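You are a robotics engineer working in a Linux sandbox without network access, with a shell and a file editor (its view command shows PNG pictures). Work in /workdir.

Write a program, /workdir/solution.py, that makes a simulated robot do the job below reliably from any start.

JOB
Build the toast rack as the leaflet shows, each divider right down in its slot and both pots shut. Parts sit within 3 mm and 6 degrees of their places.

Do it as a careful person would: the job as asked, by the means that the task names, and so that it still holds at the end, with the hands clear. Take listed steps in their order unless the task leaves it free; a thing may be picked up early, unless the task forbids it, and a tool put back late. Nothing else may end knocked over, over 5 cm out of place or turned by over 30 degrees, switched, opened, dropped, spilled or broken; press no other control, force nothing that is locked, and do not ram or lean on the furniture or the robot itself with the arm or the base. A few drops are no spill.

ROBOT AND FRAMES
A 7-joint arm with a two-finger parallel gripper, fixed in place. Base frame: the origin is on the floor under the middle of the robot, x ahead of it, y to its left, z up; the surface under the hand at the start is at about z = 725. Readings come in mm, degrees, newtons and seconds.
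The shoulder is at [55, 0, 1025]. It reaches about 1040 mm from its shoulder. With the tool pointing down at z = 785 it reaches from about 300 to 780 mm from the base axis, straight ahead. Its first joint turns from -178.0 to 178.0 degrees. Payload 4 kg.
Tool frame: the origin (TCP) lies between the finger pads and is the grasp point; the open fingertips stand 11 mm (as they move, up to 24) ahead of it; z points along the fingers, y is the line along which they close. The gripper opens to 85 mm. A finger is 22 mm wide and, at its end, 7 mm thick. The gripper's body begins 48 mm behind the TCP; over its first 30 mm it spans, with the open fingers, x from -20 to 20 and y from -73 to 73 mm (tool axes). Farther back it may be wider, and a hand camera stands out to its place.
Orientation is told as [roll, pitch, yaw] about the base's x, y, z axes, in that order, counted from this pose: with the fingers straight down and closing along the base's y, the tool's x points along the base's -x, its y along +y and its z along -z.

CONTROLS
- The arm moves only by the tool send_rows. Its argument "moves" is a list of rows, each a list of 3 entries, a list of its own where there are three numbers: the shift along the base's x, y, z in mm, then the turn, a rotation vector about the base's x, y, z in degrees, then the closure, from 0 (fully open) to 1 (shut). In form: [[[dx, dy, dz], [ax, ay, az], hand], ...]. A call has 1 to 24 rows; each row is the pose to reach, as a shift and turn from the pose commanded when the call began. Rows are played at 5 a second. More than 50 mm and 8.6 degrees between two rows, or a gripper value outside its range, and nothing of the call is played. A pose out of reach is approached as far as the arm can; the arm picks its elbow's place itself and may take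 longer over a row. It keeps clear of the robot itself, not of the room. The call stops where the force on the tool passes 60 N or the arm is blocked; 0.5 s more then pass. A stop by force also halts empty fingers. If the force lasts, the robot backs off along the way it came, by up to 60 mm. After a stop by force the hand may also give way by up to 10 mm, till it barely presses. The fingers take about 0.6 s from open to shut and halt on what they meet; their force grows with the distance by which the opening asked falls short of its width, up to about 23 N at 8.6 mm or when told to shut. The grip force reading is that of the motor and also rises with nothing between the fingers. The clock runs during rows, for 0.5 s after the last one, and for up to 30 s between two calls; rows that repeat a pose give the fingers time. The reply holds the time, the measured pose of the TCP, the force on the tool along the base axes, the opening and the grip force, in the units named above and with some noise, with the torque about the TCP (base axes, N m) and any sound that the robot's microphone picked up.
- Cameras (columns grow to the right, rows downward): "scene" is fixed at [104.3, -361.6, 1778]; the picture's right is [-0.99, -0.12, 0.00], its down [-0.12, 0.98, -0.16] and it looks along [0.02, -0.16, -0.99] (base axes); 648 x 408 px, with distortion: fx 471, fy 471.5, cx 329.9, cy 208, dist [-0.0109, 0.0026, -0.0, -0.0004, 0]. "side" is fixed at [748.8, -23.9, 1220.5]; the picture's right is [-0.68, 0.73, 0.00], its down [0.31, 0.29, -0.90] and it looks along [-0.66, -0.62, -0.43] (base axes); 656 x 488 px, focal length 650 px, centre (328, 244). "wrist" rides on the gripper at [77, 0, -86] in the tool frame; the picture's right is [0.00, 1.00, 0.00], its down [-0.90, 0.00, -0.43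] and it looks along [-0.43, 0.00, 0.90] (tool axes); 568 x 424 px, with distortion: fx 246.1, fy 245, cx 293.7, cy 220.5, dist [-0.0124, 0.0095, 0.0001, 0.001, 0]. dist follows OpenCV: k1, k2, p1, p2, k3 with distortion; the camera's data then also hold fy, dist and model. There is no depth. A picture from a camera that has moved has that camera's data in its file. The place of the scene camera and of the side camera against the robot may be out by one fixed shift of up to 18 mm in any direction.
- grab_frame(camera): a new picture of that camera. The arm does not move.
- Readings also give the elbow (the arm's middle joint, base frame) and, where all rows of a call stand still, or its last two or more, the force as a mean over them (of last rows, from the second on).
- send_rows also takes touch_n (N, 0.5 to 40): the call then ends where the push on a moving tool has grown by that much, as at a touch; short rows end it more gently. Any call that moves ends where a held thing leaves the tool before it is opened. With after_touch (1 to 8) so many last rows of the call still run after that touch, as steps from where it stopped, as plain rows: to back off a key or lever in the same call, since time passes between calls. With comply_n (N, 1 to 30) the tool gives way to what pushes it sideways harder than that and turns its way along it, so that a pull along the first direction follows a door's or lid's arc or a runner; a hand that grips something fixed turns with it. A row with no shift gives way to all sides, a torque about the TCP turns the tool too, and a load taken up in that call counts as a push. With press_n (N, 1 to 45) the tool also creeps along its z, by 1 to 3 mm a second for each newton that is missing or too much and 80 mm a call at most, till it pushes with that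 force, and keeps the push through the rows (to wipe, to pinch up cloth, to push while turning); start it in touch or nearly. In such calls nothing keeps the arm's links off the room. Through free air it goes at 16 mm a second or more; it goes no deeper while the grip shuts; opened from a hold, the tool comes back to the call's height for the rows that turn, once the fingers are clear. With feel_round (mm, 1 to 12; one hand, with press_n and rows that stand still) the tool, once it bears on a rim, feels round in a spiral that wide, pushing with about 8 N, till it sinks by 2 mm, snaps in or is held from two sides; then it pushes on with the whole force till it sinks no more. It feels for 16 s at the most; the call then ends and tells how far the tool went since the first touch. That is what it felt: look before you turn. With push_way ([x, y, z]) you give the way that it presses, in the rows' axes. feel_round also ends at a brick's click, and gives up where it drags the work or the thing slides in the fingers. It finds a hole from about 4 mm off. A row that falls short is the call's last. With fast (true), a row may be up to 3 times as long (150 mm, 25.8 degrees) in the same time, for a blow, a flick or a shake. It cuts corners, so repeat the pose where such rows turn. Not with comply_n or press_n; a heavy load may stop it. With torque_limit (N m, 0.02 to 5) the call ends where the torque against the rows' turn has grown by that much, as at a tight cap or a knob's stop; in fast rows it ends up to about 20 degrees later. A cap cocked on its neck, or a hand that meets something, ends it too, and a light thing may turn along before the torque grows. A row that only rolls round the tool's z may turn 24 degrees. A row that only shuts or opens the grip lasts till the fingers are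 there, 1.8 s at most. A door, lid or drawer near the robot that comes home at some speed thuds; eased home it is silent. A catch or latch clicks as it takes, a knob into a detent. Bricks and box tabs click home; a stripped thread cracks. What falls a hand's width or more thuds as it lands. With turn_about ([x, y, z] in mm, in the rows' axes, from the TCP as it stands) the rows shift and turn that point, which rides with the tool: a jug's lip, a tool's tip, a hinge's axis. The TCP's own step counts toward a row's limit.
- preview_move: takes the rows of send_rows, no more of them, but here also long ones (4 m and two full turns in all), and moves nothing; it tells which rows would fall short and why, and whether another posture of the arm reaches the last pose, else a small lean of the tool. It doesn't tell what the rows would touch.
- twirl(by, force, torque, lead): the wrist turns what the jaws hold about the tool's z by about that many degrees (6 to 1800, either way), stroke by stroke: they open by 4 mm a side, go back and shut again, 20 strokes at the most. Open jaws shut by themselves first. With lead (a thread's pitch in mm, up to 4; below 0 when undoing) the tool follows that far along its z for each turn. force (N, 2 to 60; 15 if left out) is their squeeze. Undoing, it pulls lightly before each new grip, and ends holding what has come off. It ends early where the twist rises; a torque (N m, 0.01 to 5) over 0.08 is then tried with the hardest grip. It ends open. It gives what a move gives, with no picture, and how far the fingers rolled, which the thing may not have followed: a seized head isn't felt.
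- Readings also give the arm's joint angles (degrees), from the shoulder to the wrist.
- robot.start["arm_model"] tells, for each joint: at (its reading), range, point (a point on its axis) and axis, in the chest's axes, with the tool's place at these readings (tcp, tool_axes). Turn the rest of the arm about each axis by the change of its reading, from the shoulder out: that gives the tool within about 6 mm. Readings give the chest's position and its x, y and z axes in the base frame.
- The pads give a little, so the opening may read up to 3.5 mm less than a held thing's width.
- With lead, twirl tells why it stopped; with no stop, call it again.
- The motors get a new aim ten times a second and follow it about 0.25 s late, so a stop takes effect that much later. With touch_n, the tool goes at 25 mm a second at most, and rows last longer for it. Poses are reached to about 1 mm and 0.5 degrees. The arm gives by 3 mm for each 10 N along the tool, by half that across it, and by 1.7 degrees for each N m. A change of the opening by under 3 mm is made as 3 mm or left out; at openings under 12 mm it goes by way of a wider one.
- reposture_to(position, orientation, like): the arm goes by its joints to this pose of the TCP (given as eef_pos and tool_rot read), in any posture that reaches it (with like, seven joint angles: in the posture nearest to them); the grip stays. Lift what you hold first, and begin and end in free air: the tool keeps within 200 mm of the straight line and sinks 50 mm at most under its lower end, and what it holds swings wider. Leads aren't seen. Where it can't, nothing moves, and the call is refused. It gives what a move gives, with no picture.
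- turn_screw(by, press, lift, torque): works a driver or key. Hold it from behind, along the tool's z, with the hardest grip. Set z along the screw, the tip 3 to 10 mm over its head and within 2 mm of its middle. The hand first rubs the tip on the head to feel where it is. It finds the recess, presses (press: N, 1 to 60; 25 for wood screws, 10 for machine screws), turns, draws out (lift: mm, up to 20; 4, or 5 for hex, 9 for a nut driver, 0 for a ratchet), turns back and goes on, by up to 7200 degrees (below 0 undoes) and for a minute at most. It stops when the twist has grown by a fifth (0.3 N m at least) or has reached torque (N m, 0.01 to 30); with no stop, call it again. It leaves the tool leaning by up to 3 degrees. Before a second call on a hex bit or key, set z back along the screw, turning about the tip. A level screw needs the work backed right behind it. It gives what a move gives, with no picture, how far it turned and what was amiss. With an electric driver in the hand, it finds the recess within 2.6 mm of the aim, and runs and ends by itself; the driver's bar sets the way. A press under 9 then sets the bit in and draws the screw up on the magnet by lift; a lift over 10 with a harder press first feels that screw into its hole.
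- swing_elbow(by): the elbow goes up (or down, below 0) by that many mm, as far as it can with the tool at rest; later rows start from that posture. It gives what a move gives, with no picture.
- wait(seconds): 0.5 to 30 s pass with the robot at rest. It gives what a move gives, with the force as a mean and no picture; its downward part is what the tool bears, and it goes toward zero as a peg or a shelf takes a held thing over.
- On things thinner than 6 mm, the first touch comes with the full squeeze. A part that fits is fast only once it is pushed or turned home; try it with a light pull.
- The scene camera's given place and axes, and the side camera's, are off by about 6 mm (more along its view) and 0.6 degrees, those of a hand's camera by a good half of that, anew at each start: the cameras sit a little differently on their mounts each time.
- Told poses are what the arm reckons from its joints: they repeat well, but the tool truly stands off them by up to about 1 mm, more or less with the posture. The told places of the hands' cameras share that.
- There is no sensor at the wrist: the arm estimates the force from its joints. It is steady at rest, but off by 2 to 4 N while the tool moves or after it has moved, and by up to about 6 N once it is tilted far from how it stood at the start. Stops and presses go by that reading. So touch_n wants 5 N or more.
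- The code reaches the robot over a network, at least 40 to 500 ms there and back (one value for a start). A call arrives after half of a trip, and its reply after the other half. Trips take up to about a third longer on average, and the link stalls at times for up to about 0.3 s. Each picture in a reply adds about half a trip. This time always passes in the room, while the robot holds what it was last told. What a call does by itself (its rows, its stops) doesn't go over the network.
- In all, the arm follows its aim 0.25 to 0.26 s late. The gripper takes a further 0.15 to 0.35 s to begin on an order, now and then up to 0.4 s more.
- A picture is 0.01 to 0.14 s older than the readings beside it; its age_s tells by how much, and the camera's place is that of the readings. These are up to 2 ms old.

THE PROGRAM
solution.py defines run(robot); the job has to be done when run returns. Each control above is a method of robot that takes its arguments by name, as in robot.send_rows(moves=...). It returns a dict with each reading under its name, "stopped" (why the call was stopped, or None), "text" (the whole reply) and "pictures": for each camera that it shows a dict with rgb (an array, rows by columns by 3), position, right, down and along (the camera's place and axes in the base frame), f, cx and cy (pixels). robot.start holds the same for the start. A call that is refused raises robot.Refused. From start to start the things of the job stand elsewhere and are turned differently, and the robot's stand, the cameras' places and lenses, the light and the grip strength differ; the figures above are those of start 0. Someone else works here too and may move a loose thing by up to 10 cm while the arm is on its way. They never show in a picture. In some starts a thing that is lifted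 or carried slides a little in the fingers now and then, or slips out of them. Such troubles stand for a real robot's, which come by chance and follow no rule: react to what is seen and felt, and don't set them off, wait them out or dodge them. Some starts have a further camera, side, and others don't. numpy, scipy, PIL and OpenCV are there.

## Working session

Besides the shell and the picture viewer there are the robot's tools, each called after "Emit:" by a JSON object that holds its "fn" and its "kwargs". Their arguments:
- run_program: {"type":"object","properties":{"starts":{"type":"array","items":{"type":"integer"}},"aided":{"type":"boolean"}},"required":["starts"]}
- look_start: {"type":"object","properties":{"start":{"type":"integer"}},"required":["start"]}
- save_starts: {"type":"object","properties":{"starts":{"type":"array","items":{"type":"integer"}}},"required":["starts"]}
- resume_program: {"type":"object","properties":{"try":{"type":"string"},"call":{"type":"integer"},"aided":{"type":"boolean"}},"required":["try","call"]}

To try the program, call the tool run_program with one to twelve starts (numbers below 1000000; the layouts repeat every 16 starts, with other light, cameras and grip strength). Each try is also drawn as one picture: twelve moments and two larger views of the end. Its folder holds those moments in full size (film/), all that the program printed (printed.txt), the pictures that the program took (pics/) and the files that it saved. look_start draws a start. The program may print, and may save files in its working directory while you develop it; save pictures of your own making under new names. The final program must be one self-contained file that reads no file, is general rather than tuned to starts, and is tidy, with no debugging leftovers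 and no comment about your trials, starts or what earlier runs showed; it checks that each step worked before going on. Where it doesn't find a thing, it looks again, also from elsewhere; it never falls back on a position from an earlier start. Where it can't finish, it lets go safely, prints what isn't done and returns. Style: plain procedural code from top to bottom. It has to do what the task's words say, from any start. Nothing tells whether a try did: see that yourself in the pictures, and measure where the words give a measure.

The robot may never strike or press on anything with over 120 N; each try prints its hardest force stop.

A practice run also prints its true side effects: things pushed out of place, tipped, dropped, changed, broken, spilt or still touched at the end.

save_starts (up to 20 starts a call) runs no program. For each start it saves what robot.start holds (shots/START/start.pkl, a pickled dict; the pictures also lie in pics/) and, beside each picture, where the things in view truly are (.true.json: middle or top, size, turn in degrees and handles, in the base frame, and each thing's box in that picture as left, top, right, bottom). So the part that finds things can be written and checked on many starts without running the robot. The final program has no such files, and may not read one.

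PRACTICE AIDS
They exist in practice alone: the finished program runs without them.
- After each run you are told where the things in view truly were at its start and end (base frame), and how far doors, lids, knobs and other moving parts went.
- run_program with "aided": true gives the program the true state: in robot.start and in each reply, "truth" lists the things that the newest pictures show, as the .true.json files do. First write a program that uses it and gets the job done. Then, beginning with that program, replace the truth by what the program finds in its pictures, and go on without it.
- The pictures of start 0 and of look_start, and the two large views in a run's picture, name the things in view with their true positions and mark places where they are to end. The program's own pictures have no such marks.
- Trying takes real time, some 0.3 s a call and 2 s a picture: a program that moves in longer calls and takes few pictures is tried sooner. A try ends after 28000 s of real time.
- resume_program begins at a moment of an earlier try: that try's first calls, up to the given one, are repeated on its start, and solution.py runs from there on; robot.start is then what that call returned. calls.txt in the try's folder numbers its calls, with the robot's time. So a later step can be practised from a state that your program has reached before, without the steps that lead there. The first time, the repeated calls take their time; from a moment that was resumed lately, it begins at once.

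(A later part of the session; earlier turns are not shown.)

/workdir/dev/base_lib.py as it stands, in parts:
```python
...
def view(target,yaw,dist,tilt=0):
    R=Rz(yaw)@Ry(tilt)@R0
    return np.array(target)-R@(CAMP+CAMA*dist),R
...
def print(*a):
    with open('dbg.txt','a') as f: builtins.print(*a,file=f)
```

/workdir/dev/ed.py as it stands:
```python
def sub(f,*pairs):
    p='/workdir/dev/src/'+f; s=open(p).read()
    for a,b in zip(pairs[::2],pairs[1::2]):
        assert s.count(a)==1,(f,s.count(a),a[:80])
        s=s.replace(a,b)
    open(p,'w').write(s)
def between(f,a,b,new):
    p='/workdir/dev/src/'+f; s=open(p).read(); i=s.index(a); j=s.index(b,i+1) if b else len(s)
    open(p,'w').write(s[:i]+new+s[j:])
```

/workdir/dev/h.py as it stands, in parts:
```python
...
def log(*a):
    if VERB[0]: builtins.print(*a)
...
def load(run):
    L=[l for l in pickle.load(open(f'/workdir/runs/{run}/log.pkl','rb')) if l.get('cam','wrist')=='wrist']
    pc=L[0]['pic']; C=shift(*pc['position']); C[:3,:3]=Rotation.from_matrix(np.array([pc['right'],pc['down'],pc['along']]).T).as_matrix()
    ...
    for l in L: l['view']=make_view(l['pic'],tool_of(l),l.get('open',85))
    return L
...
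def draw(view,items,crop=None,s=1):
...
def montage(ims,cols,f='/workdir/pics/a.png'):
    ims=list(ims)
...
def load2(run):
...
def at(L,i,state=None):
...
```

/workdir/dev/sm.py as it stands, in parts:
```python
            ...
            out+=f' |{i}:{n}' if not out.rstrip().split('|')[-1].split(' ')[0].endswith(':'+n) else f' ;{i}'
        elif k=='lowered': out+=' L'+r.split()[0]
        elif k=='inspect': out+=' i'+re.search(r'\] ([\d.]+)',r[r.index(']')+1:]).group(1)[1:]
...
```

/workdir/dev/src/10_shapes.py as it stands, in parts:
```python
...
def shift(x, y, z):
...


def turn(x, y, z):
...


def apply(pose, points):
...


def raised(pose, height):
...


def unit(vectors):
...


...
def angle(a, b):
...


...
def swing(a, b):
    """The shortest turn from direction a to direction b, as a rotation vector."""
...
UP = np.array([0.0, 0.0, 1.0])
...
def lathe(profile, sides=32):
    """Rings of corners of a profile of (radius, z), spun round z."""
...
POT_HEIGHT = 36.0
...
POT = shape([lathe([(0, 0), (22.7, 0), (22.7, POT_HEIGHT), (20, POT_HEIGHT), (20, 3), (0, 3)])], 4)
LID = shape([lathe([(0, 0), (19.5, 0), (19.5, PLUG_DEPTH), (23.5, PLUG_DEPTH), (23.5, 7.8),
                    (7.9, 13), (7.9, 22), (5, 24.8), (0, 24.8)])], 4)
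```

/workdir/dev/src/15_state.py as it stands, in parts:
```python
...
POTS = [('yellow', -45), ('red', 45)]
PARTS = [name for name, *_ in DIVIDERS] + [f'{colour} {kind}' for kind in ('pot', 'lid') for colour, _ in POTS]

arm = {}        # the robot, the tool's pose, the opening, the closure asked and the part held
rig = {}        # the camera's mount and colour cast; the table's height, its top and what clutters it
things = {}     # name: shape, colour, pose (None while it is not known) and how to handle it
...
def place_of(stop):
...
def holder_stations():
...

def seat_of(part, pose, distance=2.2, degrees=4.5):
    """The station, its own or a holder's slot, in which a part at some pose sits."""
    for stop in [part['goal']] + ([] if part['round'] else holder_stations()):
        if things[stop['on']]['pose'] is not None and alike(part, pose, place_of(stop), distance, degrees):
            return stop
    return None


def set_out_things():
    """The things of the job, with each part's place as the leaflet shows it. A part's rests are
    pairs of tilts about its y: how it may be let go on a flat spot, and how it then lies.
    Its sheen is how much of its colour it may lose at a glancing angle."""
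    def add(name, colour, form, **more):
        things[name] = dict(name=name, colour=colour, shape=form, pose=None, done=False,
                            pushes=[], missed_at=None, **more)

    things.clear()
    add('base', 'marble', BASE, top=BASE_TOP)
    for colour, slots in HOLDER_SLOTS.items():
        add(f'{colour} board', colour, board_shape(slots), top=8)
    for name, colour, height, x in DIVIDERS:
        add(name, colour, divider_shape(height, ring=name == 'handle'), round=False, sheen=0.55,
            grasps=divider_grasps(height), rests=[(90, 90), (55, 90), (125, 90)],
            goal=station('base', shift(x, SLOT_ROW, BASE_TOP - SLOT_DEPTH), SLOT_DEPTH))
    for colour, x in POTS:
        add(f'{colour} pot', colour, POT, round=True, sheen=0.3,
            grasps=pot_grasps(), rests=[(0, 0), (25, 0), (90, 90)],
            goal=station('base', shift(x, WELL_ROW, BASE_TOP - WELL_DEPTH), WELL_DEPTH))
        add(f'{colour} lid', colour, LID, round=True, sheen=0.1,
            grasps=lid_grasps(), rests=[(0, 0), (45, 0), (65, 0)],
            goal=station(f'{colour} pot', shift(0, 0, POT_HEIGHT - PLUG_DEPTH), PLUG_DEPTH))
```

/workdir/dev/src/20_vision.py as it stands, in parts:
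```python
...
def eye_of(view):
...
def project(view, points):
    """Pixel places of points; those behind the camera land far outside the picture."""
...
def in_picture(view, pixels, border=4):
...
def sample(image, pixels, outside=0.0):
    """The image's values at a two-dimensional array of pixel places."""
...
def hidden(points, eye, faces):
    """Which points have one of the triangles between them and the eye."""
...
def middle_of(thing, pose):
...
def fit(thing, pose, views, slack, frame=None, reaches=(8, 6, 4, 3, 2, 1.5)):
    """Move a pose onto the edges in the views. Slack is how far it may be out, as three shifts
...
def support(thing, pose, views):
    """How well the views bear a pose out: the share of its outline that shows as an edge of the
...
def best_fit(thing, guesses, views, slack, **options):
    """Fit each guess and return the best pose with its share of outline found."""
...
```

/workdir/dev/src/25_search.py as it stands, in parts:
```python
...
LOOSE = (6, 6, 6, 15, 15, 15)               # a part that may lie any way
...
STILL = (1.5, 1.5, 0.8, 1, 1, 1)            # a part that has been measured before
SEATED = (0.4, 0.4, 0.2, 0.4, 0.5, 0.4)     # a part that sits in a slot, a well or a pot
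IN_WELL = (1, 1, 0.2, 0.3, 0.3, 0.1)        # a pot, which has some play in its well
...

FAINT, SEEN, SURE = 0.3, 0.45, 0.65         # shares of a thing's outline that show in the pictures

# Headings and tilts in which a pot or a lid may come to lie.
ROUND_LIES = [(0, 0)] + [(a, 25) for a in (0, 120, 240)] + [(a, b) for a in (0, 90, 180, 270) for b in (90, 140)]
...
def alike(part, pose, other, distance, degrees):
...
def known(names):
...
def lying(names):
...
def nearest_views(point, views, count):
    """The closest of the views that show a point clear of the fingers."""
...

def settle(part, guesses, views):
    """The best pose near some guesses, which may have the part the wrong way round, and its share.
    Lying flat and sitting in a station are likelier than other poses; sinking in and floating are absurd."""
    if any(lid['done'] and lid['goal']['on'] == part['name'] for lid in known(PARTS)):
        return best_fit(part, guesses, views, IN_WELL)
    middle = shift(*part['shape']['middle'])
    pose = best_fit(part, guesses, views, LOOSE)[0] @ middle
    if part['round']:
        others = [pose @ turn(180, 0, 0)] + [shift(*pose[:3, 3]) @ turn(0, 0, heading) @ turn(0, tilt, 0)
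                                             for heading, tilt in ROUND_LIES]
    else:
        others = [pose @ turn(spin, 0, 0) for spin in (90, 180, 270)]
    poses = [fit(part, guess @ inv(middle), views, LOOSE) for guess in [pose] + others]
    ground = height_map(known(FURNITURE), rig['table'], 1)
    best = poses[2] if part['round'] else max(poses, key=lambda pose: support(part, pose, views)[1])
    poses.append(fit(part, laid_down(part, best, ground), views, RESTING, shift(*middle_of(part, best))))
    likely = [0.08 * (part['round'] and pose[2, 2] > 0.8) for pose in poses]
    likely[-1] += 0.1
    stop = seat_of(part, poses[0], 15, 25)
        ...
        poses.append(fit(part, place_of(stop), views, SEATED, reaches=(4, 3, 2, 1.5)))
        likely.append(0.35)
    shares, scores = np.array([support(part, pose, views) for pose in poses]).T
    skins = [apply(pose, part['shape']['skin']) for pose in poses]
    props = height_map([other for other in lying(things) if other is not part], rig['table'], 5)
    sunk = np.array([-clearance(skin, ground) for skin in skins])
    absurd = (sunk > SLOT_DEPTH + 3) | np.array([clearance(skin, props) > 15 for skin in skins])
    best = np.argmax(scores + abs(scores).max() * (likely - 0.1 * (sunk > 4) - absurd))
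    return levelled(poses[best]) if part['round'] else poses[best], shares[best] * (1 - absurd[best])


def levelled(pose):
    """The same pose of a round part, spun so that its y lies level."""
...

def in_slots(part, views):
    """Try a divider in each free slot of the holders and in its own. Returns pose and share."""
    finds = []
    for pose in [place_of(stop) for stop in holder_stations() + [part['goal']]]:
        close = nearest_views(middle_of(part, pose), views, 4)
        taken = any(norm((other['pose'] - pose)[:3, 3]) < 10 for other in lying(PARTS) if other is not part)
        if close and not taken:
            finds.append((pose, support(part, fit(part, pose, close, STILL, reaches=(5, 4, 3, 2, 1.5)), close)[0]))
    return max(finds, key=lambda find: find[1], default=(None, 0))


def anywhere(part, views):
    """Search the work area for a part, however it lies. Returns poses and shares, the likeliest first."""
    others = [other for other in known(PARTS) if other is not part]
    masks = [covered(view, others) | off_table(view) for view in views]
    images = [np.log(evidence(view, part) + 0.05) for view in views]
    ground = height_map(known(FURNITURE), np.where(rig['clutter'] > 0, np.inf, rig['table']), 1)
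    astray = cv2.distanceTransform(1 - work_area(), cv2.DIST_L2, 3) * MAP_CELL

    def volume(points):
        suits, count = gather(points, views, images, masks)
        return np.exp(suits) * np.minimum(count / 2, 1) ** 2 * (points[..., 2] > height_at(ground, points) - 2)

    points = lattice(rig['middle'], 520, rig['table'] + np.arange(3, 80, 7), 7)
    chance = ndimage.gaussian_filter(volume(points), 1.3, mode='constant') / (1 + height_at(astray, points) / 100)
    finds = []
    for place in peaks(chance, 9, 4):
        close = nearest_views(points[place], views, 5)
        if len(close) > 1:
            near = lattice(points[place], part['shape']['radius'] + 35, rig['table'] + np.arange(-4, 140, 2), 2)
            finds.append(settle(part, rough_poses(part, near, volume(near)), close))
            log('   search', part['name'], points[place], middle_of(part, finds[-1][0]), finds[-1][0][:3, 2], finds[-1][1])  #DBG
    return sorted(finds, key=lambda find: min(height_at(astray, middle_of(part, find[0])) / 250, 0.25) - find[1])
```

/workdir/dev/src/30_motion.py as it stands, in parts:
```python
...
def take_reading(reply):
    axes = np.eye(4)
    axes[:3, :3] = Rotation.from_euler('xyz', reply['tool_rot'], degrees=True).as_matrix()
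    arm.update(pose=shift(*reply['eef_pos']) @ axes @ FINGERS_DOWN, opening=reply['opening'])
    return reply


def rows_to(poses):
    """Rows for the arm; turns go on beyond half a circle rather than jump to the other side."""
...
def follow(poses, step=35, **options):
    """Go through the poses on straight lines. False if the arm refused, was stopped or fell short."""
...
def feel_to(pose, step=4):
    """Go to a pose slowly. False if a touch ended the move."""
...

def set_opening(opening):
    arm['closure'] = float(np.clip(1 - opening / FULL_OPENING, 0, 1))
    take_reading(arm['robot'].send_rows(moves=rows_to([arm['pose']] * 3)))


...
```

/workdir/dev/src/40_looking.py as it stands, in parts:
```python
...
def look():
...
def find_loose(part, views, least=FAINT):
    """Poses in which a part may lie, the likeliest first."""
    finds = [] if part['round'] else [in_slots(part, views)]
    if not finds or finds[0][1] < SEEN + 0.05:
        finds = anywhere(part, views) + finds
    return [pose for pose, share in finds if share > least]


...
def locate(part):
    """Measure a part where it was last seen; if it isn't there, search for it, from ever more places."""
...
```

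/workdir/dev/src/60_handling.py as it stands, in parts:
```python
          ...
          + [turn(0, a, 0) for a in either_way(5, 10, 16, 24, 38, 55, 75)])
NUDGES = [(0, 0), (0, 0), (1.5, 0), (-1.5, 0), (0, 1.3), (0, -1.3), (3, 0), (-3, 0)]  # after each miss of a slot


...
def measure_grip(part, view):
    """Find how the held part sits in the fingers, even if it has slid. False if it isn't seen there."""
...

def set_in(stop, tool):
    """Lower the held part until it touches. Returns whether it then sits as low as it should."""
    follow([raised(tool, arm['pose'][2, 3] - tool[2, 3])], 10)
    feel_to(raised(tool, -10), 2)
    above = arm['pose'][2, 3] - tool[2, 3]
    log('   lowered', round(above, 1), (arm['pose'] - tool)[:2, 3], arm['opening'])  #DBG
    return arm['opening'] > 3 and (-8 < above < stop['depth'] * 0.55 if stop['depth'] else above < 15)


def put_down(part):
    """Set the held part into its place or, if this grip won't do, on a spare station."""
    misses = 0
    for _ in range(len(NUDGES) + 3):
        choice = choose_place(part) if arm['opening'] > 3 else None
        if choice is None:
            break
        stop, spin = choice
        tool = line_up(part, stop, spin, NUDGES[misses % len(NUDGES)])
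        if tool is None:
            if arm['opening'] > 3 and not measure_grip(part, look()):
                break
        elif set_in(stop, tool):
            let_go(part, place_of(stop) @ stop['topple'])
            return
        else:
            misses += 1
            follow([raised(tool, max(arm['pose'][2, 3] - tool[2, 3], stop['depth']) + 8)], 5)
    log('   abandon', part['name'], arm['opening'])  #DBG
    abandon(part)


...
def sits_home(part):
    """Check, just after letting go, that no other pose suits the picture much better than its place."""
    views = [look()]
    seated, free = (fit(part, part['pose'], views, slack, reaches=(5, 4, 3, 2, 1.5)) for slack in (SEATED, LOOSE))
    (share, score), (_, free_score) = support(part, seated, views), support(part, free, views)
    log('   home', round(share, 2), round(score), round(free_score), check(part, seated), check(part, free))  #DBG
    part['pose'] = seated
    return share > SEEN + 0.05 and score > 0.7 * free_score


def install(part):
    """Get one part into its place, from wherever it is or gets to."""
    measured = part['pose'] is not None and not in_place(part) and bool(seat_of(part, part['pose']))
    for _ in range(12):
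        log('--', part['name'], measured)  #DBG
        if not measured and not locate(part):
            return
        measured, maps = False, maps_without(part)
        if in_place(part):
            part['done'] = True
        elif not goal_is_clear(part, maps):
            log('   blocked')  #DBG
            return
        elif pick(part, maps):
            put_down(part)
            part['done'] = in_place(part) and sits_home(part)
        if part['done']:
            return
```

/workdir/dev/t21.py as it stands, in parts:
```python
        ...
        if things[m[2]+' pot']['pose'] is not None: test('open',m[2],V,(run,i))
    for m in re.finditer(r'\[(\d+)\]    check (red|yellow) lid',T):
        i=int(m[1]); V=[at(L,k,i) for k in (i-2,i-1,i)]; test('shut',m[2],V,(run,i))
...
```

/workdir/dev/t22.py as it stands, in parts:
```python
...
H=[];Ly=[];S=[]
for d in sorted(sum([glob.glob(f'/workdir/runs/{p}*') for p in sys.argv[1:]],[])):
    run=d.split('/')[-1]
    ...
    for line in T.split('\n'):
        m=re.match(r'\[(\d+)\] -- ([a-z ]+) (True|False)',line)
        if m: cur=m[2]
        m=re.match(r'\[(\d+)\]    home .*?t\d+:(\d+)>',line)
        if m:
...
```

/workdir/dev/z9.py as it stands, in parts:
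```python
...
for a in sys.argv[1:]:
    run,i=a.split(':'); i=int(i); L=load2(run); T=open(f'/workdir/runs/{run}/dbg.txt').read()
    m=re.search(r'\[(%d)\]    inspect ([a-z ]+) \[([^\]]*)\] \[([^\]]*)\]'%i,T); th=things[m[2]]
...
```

View /workdir/pics/a.png

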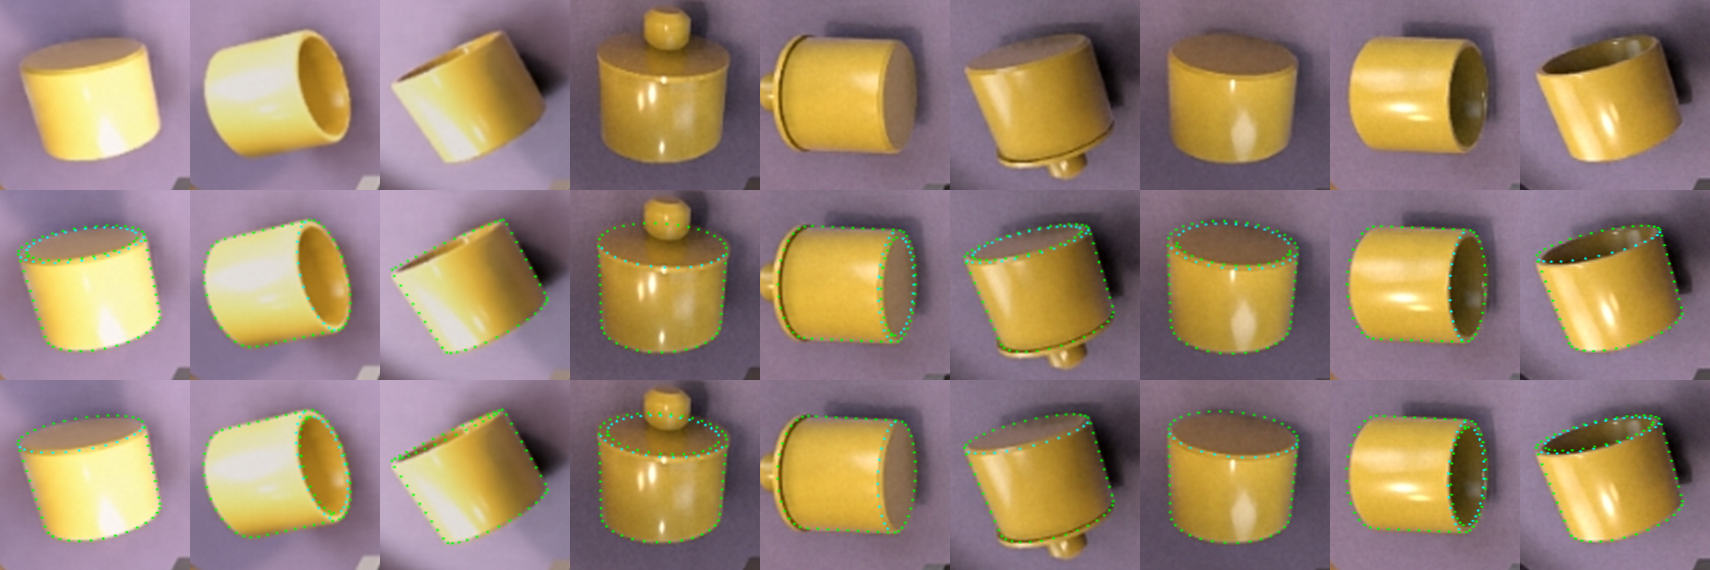

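```bash
cd /workdir/dev; export OMP_NUM_THREADS=1 OPENBLAS_NUM_THREADS=1; cat > t23.py <<'E'
# collect polar patches of pot ends
from h import *
import re
R=[]
rad=np.arange(0,26,.5); a=np.radians(np.arange(0,360,10))
def patch(kind,tag,th,pose,V,end=1):
    P=apply(pose,np.stack([rad[:,None]*np.cos(a),rad[:,None]*np.sin(a),np.full((len(rad),36),POT_HEIGHT*end)],-1)); out=[]
    for v in V:
        c=unit(eye_of(v)-P[0,0])@pose[:3,2]*(2*end-1)
        if c<.2: continue
        px=project(v,P); ok=~hidden(P[42],eye_of(v),v['gripper'])&in_picture(v,px[42])
        out.append((c,sample(v['rgb'],px),ok))
    if out: R.append((kind,tag,out))
for d in sorted(sum([glob.glob(f'/workdir/runs/{p}*') for p in sys.argv[2:]],[])):
    run=d.split('/')[-1]
    L=load2(run); T=open(d+'/dbg.txt').read(); cur=None
    for line in T.split('\n'):
        m=re.match(r'\[(\d+)\] -- ([a-z ]+) (True|False)',line)
        if m: cur=m[2]
        m=re.match(r'\[(\d+)\]    home .*?t\d+:(\d+)>',line)
        if m and 'pot' in cur:
            i=int(m[1]); v=at(L,i); th=things[cur]; patch('home up' if int(m[2])<90 else 'home down',(run,i),th,fit(th,th['pose'],[v],SEATED,reaches=(5,4,3,2,1.5)),[v])
        if m and 'lid' in cur:
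            i=int(m[1]); v=at(L,i); th=things[cur.replace('lid','pot')]; patch('home lid',(run,i),th,th['pose'],[v])
        m=re.match(r'\[(\d+)\]    inspect ((?:red|yellow) pot) \[([^\]]*)\] \[([^\]]*)\] .*<\[([^\]]*)\] t\d+:(\d+)>',line)
        if m and norm(np.array(m[5].split(),float))<5:
            i=int(m[1]); V=[at(L,k,i) for k in (i-2,i-1,i)]; th=things[m[2]]; M=shift(*th['shape']['middle']); t=int(m[6])
            p=fit(th,shift(*np.array(m[3].split(),float))@turn(*swing(UP,np.array(m[4].split(),float)))@inv(M),V,LOOSE)
            if 60<t<120:
                if (run,i)!=('018_start58',127): patch('side open',(run,i),th,p,V,0); patch('side bottom',(run,i),th,p,V,1)
            else: patch('lidded' if (run,i)==('018_start58',122) else 'up' if t<60 else 'down',(run,i),th,p,V,int(p[2,2]>0))
        m=re.match(r'\[(\d+)\]    check (red|yellow) lid',line)
        if m:
            i=int(m[1]); V=[at(L,k,i) for k in (i-2,i-1,i)]; th=things[m[2]+' pot']; patch('lidded',(run,i),th,th['pose'],V)
pickle.dump(R,open(f'r23_{sys.argv[1]}.pkl','wb'))
E
(python t23.py a 014 015 016 > o1.txt 2>&1 &); python t23.py b 017 018 > o2.txt 2>&1; sleep 25; cat o1.txt o2.txt; cat > z12.py <<'E'
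import pickle,numpy as np
np.set_printoptions(suppress=True,linewidth=200,precision=2)
R=pickle.load(open('r23_a.pkl','rb'))+pickle.load(open('r23_b.pkl','rb'))
def stat(out,f):
    return np.median(np.concatenate([f(np.log(im.mean(2)+6))[ok] for c,im,ok in out]))
F={'ring-in':lambda l:l[42]-l[32],'abs':lambda l:abs(l[42]-l[32]),'max-in':lambda l:l[39:45].max(0)-l[28:35].mean(0),'range':lambda l:l[36:44].max(0)-l[8:38].min(0),'max-mean':lambda l:l[39:45].max(0)-l[16:36].mean(0)}
for n,f in F.items():
    print(n)
    for k in ('up','home up','side open','down','home down','side bottom','lidded','home lid'):
        x=[stat(r[2],f) for r in R if r[0]==k]; print('   ',k,len(x),np.percentile(x,[0,5,50,95,100]))
E
python z12.py
```

```text
ring-in
    up 98 [0.26 0.53 0.66 0.89 1.09]
    home up 68 [0.34 0.51 0.69 0.95 1.15]
    side open 3 [0.12 0.12 0.14 0.15 0.15]
    down 3 [-0.   -0.    0.    0.01  0.01]
    home down 3 [-0.06 -0.05 -0.02 -0.    0.  ]
    side bottom 3 [0.02 0.02 0.03 0.09 0.09]
    lidded 67 [-0.01 -0.    0.02  0.03  0.06]
    home lid 69 [-0.04 -0.01  0.03  0.07  0.09]
abs
    up 98 [0.33 0.53 0.66 0.89 1.09]
    home up 68 [0.35 0.51 0.69 0.95 1.15]
    side open 3 [0.14 0.14 0.15 0.2  0.21]
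    down 3 [0.02 0.02 0.03 0.03 0.03]
    home down 3 [0.03 0.03 0.06 0.07 0.07]
    side bottom 3 [0.08 0.08 0.08 0.09 0.1 ]
    lidded 67 [0.03 0.03 0.04 0.06 0.15]
    home lid 69 [0.02 0.02 0.05 0.08 0.09]
max-in
    up 98 [0.48 0.6  0.76 1.07 1.27]
    home up 68 [0.5  0.6  0.87 1.15 1.29]
    side open 3 [0.23 0.23 0.24 0.25 0.25]
    down 3 [0.   0.   0.02 0.03 0.03]
    home down 3 [-0.03 -0.02  0.01  0.04  0.04]
    side bottom 3 [0.03 0.03 0.04 0.13 0.14]
    lidded 67 [0.01 0.03 0.04 0.06 0.09]
    home lid 69 [-0.02  0.02  0.05  0.1   0.13]
range
    up 98 [0.72 0.8  1.05 1.31 1.6 ]
    home up 68 [0.64 0.84 1.33 1.74 1.96]
    side open 3 [0.21 0.21 0.23 0.31 0.32]
    down 3 [0.01 0.01 0.02 0.03 0.03]
    home down 3 [0.01 0.01 0.03 0.24 0.26]
    side bottom 3 [0.05 0.05 0.05 0.12 0.13]
    lidded 67 [0.22 0.27 0.44 0.54 0.62]
    home lid 69 [0.03 0.14 0.25 0.59 0.76]
max-mean
    up 98 [0.52 0.62 0.83 1.08 1.25]
    home up 68 [0.54 0.62 0.92 1.27 1.38]
    side open 3 [0.22 0.22 0.23 0.25 0.25]
    down 3 [0.   0.   0.02 0.03 0.03]
    home down 3 [-0.05 -0.04  0.01  0.1   0.1 ]
    side bottom 3 [0.04 0.04 0.05 0.12 0.13]
    lidded 67 [0.03 0.05 0.08 0.11 0.17]
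    home lid 69 [-0.05  0.01  0.08  0.16  0.22]
```

```bash
cd /workdir/dev; export OMP_NUM_THREADS=1 OPENBLAS_NUM_THREADS=1; rm -rf src_018; cp -r src src_018; python - <<'E'
from ed import *
between('15_state.py','def seat_of(','def set_out_things','''def seats_for(part):
    """The stations that a part fits: its own, and the holders' slots or the other pot."""
    if part['shape'] is LID:
        stops = [things[f'{colour} lid']['goal'] for colour, _ in POTS]
    else:
        stops = [part['goal']] + ([] if part['round'] else holder_stations())
    return [stop for stop in stops if things[stop['on']]['pose'] is not None]


def seat_of(part, pose, distance=2.2, degrees=4.5):
    """The station in which a part at some pose sits, if any."""
    return next((stop for stop in seats_for(part) if alike(part, pose, place_of(stop), distance, degrees)), None)


''')
sub('15_state.py',"arm = {}        # the robot, the tool's pose, the opening, the closure asked and the part held",
"arm = {}        # the robot, its time, the tool's pose, the opening, the closure asked and the part held")
sub('25_search.py',
"""FAINT, SEEN, SURE = 0.3, 0.45, 0.65         # shares of a thing's outline that show in the pictures
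""","""FAINT, SEEN, SURE = 0.3, 0.45, 0.65         # shares of a thing's outline that show in the pictures
AJAR = 0.19                                 # the gape that tells a pot's mouth from its bottom or its lid
""",
"def settle(part, guesses, views):",'''def upended(part, pose):
    middle = shift(*part['shape']['middle'])
    return pose @ middle @ turn(180, 0, 0) @ inv(middle)


def gape(pose, views):
    """By how much the rim of a pot at some pose is brighter than what lies within it."""
    rings = apply(pose, lathe([(radius, POT_HEIGHT) for radius in (14, 15.5, 17, 19.5, 20.3, 21.1, 22)]))
    lights = [sample(view['light'], project(view, rings)) for view in views
              if angle(eye_of(view) - rings.mean((0, 1)), pose[:3, 2]) < 78]
    return np.median([light[3:].max(0) - light[:3].mean(0) for light in lights]) if lights else AJAR


def belied(part, pose, views):
    """Whether a pot's mouth speaks against a pose: it is at the pot's other end, or gapes where a lid would be."""
    if part['shape'] is POT:
        return gape(pose, views) < gape(upended(part, pose), views)
    stop = seat_of(part, pose, 10, 40) if part['shape'] is LID else None
    return bool(stop) and gape(things[stop['on']]['pose'], views) > AJAR


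def settle(part, guesses, views):''',
"""    if any(lid['done'] and lid['goal']['on'] == part['name'] for lid in known(PARTS)):
        return best_fit(part, guesses, views, IN_WELL)
    middle = shift(*part['shape']['middle'])
    pose = best_fit(part, guesses, views, LOOSE)[0] @ middle
    if part['round']:
        others = [pose @ turn(180, 0, 0)] + [shift(*pose[:3, 3]) @ turn(0, 0, heading) @ turn(0, tilt, 0)
                                             for heading, tilt in ROUND_LIES]
""","""    if part['shape'] is POT and (part['done'] or things[part['colour'] + ' lid']['done']):
        return best_fit(part, guesses, views, IN_WELL)
    middle = shift(*part['shape']['middle'])
    pose = best_fit(part, guesses, views, LOOSE)[0] @ middle
    if part['round']:
        others = [pose @ turn(180, 0, 0)] + [shift(*pose[:3, 3]) @ turn(0, 0, heading) @ turn(0, tilt, 0)
                                             for heading, tilt in ROUND_LIES]
""",
"""    return levelled(poses[best]) if part['round'] else poses[best], shares[best] * (1 - absurd[best])
""","""    pose, share = poses[best], shares[best] * (1 - absurd[best])
    if belied(part, pose, views):
        pose, share = (upended(part, pose), share) if part['shape'] is POT else (pose, 0)
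    return levelled(pose) if part['round'] else pose, share
""")
between('25_search.py','def in_slots(','def anywhere','''def in_seats(part, views):
    """Try a part in each free station that it fits. Returns the best pose and its share."""
    finds = []
    for pose in map(place_of, seats_for(part)):
        close = nearest_views(middle_of(part, pose), views, 4)
        taken = any(norm((other['pose'] - pose)[:3, 3]) < 10 for other in lying(PARTS) if other is not part)
        if close and not taken and not belied(part, pose, close):
            finds.append((pose, support(part, fit(part, pose, close, STILL, reaches=(5, 4, 3, 2, 1.5)), close)[0]))
    return max(finds, key=lambda find: find[1], default=(None, 0))


''')
sub('30_motion.py',"opening=reply['opening'])","opening=reply['opening'], time=reply['t'])",
"def set_opening(opening):",'''def feel_round():
    """Let the arm feel round for the hole under the held part, and press the part in lightly."""
    take_reading(arm['robot'].send_rows(moves=rows_to([arm['pose']] * 3), press_n=10, feel_round=3,
                                        push_way=[0, 0, -1]))


def set_opening(opening):''')
sub('40_looking.py',"""    finds = [] if part['round'] else [in_slots(part, views)]
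    if not finds or finds[0][1] < SEEN + 0.05:
""","""    finds = [in_seats(part, views)]
    if part['round'] or finds[0][1] < SEEN + 0.05:
""")
sub('60_handling.py',
"NUDGES = [(0, 0), (0, 0), (1.5, 0), (-1.5, 0), (0, 1.3), (0, -1.3), (3, 0), (-3, 0)]  # after each miss of a slot\n",
"NUDGES = [(0, 0), (0, 0), (2, 0), (-2, 0), (0, 1.5), (0, -1.5)]     # after each miss of a slot\nPATIENCE = 900                          # seconds to spend on one part before going on to the next\n",
"range(len(NUDGES) + 3)","range(len(NUDGES) + 2)","elif set_in(stop, tool):","elif set_in(part, stop, tool):",
"    return share > SEEN + 0.05 and score > 0.7 * free_score\n","    return share > SEEN + 0.05 and score > 0.7 * free_score and not belied(part, seated, views)\n",
"""    for _ in range(12):
        log('--', part['name'], measured)  #DBG
        if not measured and not locate(part):
            return
""","""    deadline = arm['time'] + PATIENCE
    for _ in range(12):
        log('--', part['name'], measured)  #DBG
        if not measured and not locate(part):
            return
""",
"""        if part['done']:
            return
""","""        if part['done'] or arm['time'] > deadline:
            return
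""")
between('60_handling.py','def set_in(','def put_down','''def set_in(part, stop, tool):
    """Lower the held part until it touches, and feel it in if it catches on the rim.
    Returns whether it then sits as low as it should."""
    follow([raised(tool, arm['pose'][2, 3] - tool[2, 3])], 10)
    feel_to(raised(tool, -10), 2)
    above, depth = arm['pose'][2, 3] - tool[2, 3], stop['depth']
    log('   lowered', round(above, 1), (arm['pose'] - tool)[:2, 3], arm['opening'])  #DBG
    if depth and 3.5 < above < depth + 2 and arm['opening'] > 3:
        feel_round()
        measure_grip(part, look())
        above = (arm['pose'] @ part['in_hand'] - place_of(stop))[2, 3]
        log('   felt', round(above, 1), (arm['pose'] - tool)[:3, 3], arm['opening'])  #DBG
    return arm['opening'] > 3 and (-8 < above < 0.55 * depth if depth else above < 15)


''')
E
sed -i 's/in_slots/in_seats/' t7.py t15.py; sed -i "s/        elif k=='lowered'/        elif k=='felt': out+='>F'+r.split()[0]\n        elif k=='lowered'/" sm.py; cat t15.py | head -30
```

```text
from h import *
run,i,name=sys.argv[1],int(sys.argv[2]),sys.argv[3]
L=load2(run); V=[at(L,k,9) for k in range(9)]; rig['table top']=map_table(V)[0]
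V=[at(L,k,i+1) for k in range(i+1,i+7)]; p=things[name]; p['pose']=None
VERB[0]=1
F=anywhere(p,V)
print([ (t['centre'],t['tilt'],t['yaw']) for l in L[i+1:i+7] for t in l['truth'] if t['name']==TN[name]][:2])
t=np.array([t['centre'] for l in L[i+1:i+7] for t in l['truth'] if t['name']==TN[name]])
print(np.unique(t.round(),axis=0))
montage([draw(v,[(p,q) for q,s in F[:2]]) for v in V],3)
```

```bash
cd /workdir/dev; export OMP_NUM_THREADS=1 OPENBLAS_NUM_THREADS=1; cat > z13.py <<'E'
from h import *
import re
L=load2('018_start58'); V=[at(L,k,98) for k in range(92,98)]; p=things['yellow lid']; p['pose']=None
q,s=in_seats(p,V); print('lid on pot',middle_of(p,q),s); V=[at(L,k,119) for k in (120,121,122)]; p['pose']=None; things['yellow pot']['pose']=L[118]['things']['yellow pot'][0]; things['yellow pot']['done']=True
q,s=settle(p,[q],V); print(middle_of(p,q),s,seat_of(p,q) is p['goal'])
# lost lids with open pots: wide views after a drop, and the first survey
for d in sorted(glob.glob('/workdir/runs/018*')):
    run=d.split('/')[-1]; L=load2(run); T=open(d+'/dbg.txt').read(); out=[]
    for i in [int(m[1]) for m in re.finditer(r'\[(\d+)\]    abandon \w+ lid 0',T)]+[-1]:
        V=[at(L,k,i+7 if i>0 else 9) for k in range(i+1,i+7)]; arm['held']=None
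        for c in ('yellow','red'):
            if things[c+' pot']['pose'] is not None: out.append((things[c+' lid']['done'],round(float(gape(things[c+' pot']['pose'],nearest_views(middle_of(things[c+' pot'],things[c+' pot']['pose']),V,4))),2)))
    print(run,out)
E
(python t20.py new 017 018 > o1.txt 2>&1 &); python z13.py; sleep 200; cat o1.txt
```

```text
lid on pot [  99.67 -491.97  777.56] 0.7742213295009319
[  98.95 -492.11  778.04] 0.6289888454884544 True
018_start55 [(False, 0.68), (False, 0.79)]
018_start57 [(False, 0.61), (False, 0.84), (False, 0.57), (False, 0.66)]
018_start58 [(False, 0.04), (False, 0.9), (False, 0.74), (False, 0.84)]
018_start59 [(False, 0.76), (False, 0.72), (np.True_, 0.04), (False, 0.73), (False, 0.98), (False, 0.64)]
018_start60 [(False, 0.67), (False, 0.86)]
018_start61 [(np.True_, 0.03), (False, 0.82), (False, 0.75), (False, 0.84)]
018_start62 [(False, 0.43), (False, 1.0)]
018_start63 [(False, 0.48), (False, 0.93), (np.True_, 0.03), (False, 0.91), (False, 0.54), (False, 0.67)]
yellow pot 28 err [1.   2.08 3.28] share [0.52 0.61 0.76]
red pot 20 err [0.77 1.52 2.06] share [0.61 0.68 0.77]
yellow lid 42 err [ 0.82  1.95 10.97] share [0.32 0.59 0.71]
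red lid 20 err [1.52 2.39 2.67] share [0.56 0.62 0.7 ]
('017_start7', 302, 'yellow pot') [  0.47 178.24 180.     0.53]
('017_start8', 184, 'yellow pot') [ 2.26 10.59  0.    0.52]
('018_start58', 122, 'yellow pot') [  3.28 177.52   0.     0.77]
('018_start58', 140, 'yellow lid') [  0.77 137.23 137.     0.54]
('018_start58', 144, 'yellow lid') [  0.55 137.53 137.     0.52]
('018_start58', 153, 'yellow lid') [  0.48 137.99 137.     0.55]
('018_start58', 158, 'yellow lid') [10.97 12.82  0.    0.32]
```

```bash
cd /workdir/dev; export OMP_NUM_THREADS=1 OPENBLAS_NUM_THREADS=1; cat > z14.py <<'E'
from h import *
L=load2('018_start58'); th=things['yellow lid']; P=L[141]['things']['yellow lid'][0]; a=[];b=[];c=[]
for i in (138,139,140,141,154):
    v=at(L,i); th['pose']=P; m=middle_of(th,P)
    out=[]
    for s in (.1,.3,.55): th['sheen']=s; out.append(support(th,fit(th,P,[v],STILL),[v])[0])
    print(i,np.array(out))
    a.append(draw(v,[],(m,260),3.5)); b.append(draw(v,[(th,P)],(m,260),3.5))
montage(a+b,5)
E
python z14.py
```

```text
138 [0.57 0.71 0.79]
139 [0.68 0.69 0.69]
140 [0.31 0.4  0.43]
141 [0.34 0.49 0.59]
154 [0.34 0.47 0.55]
```

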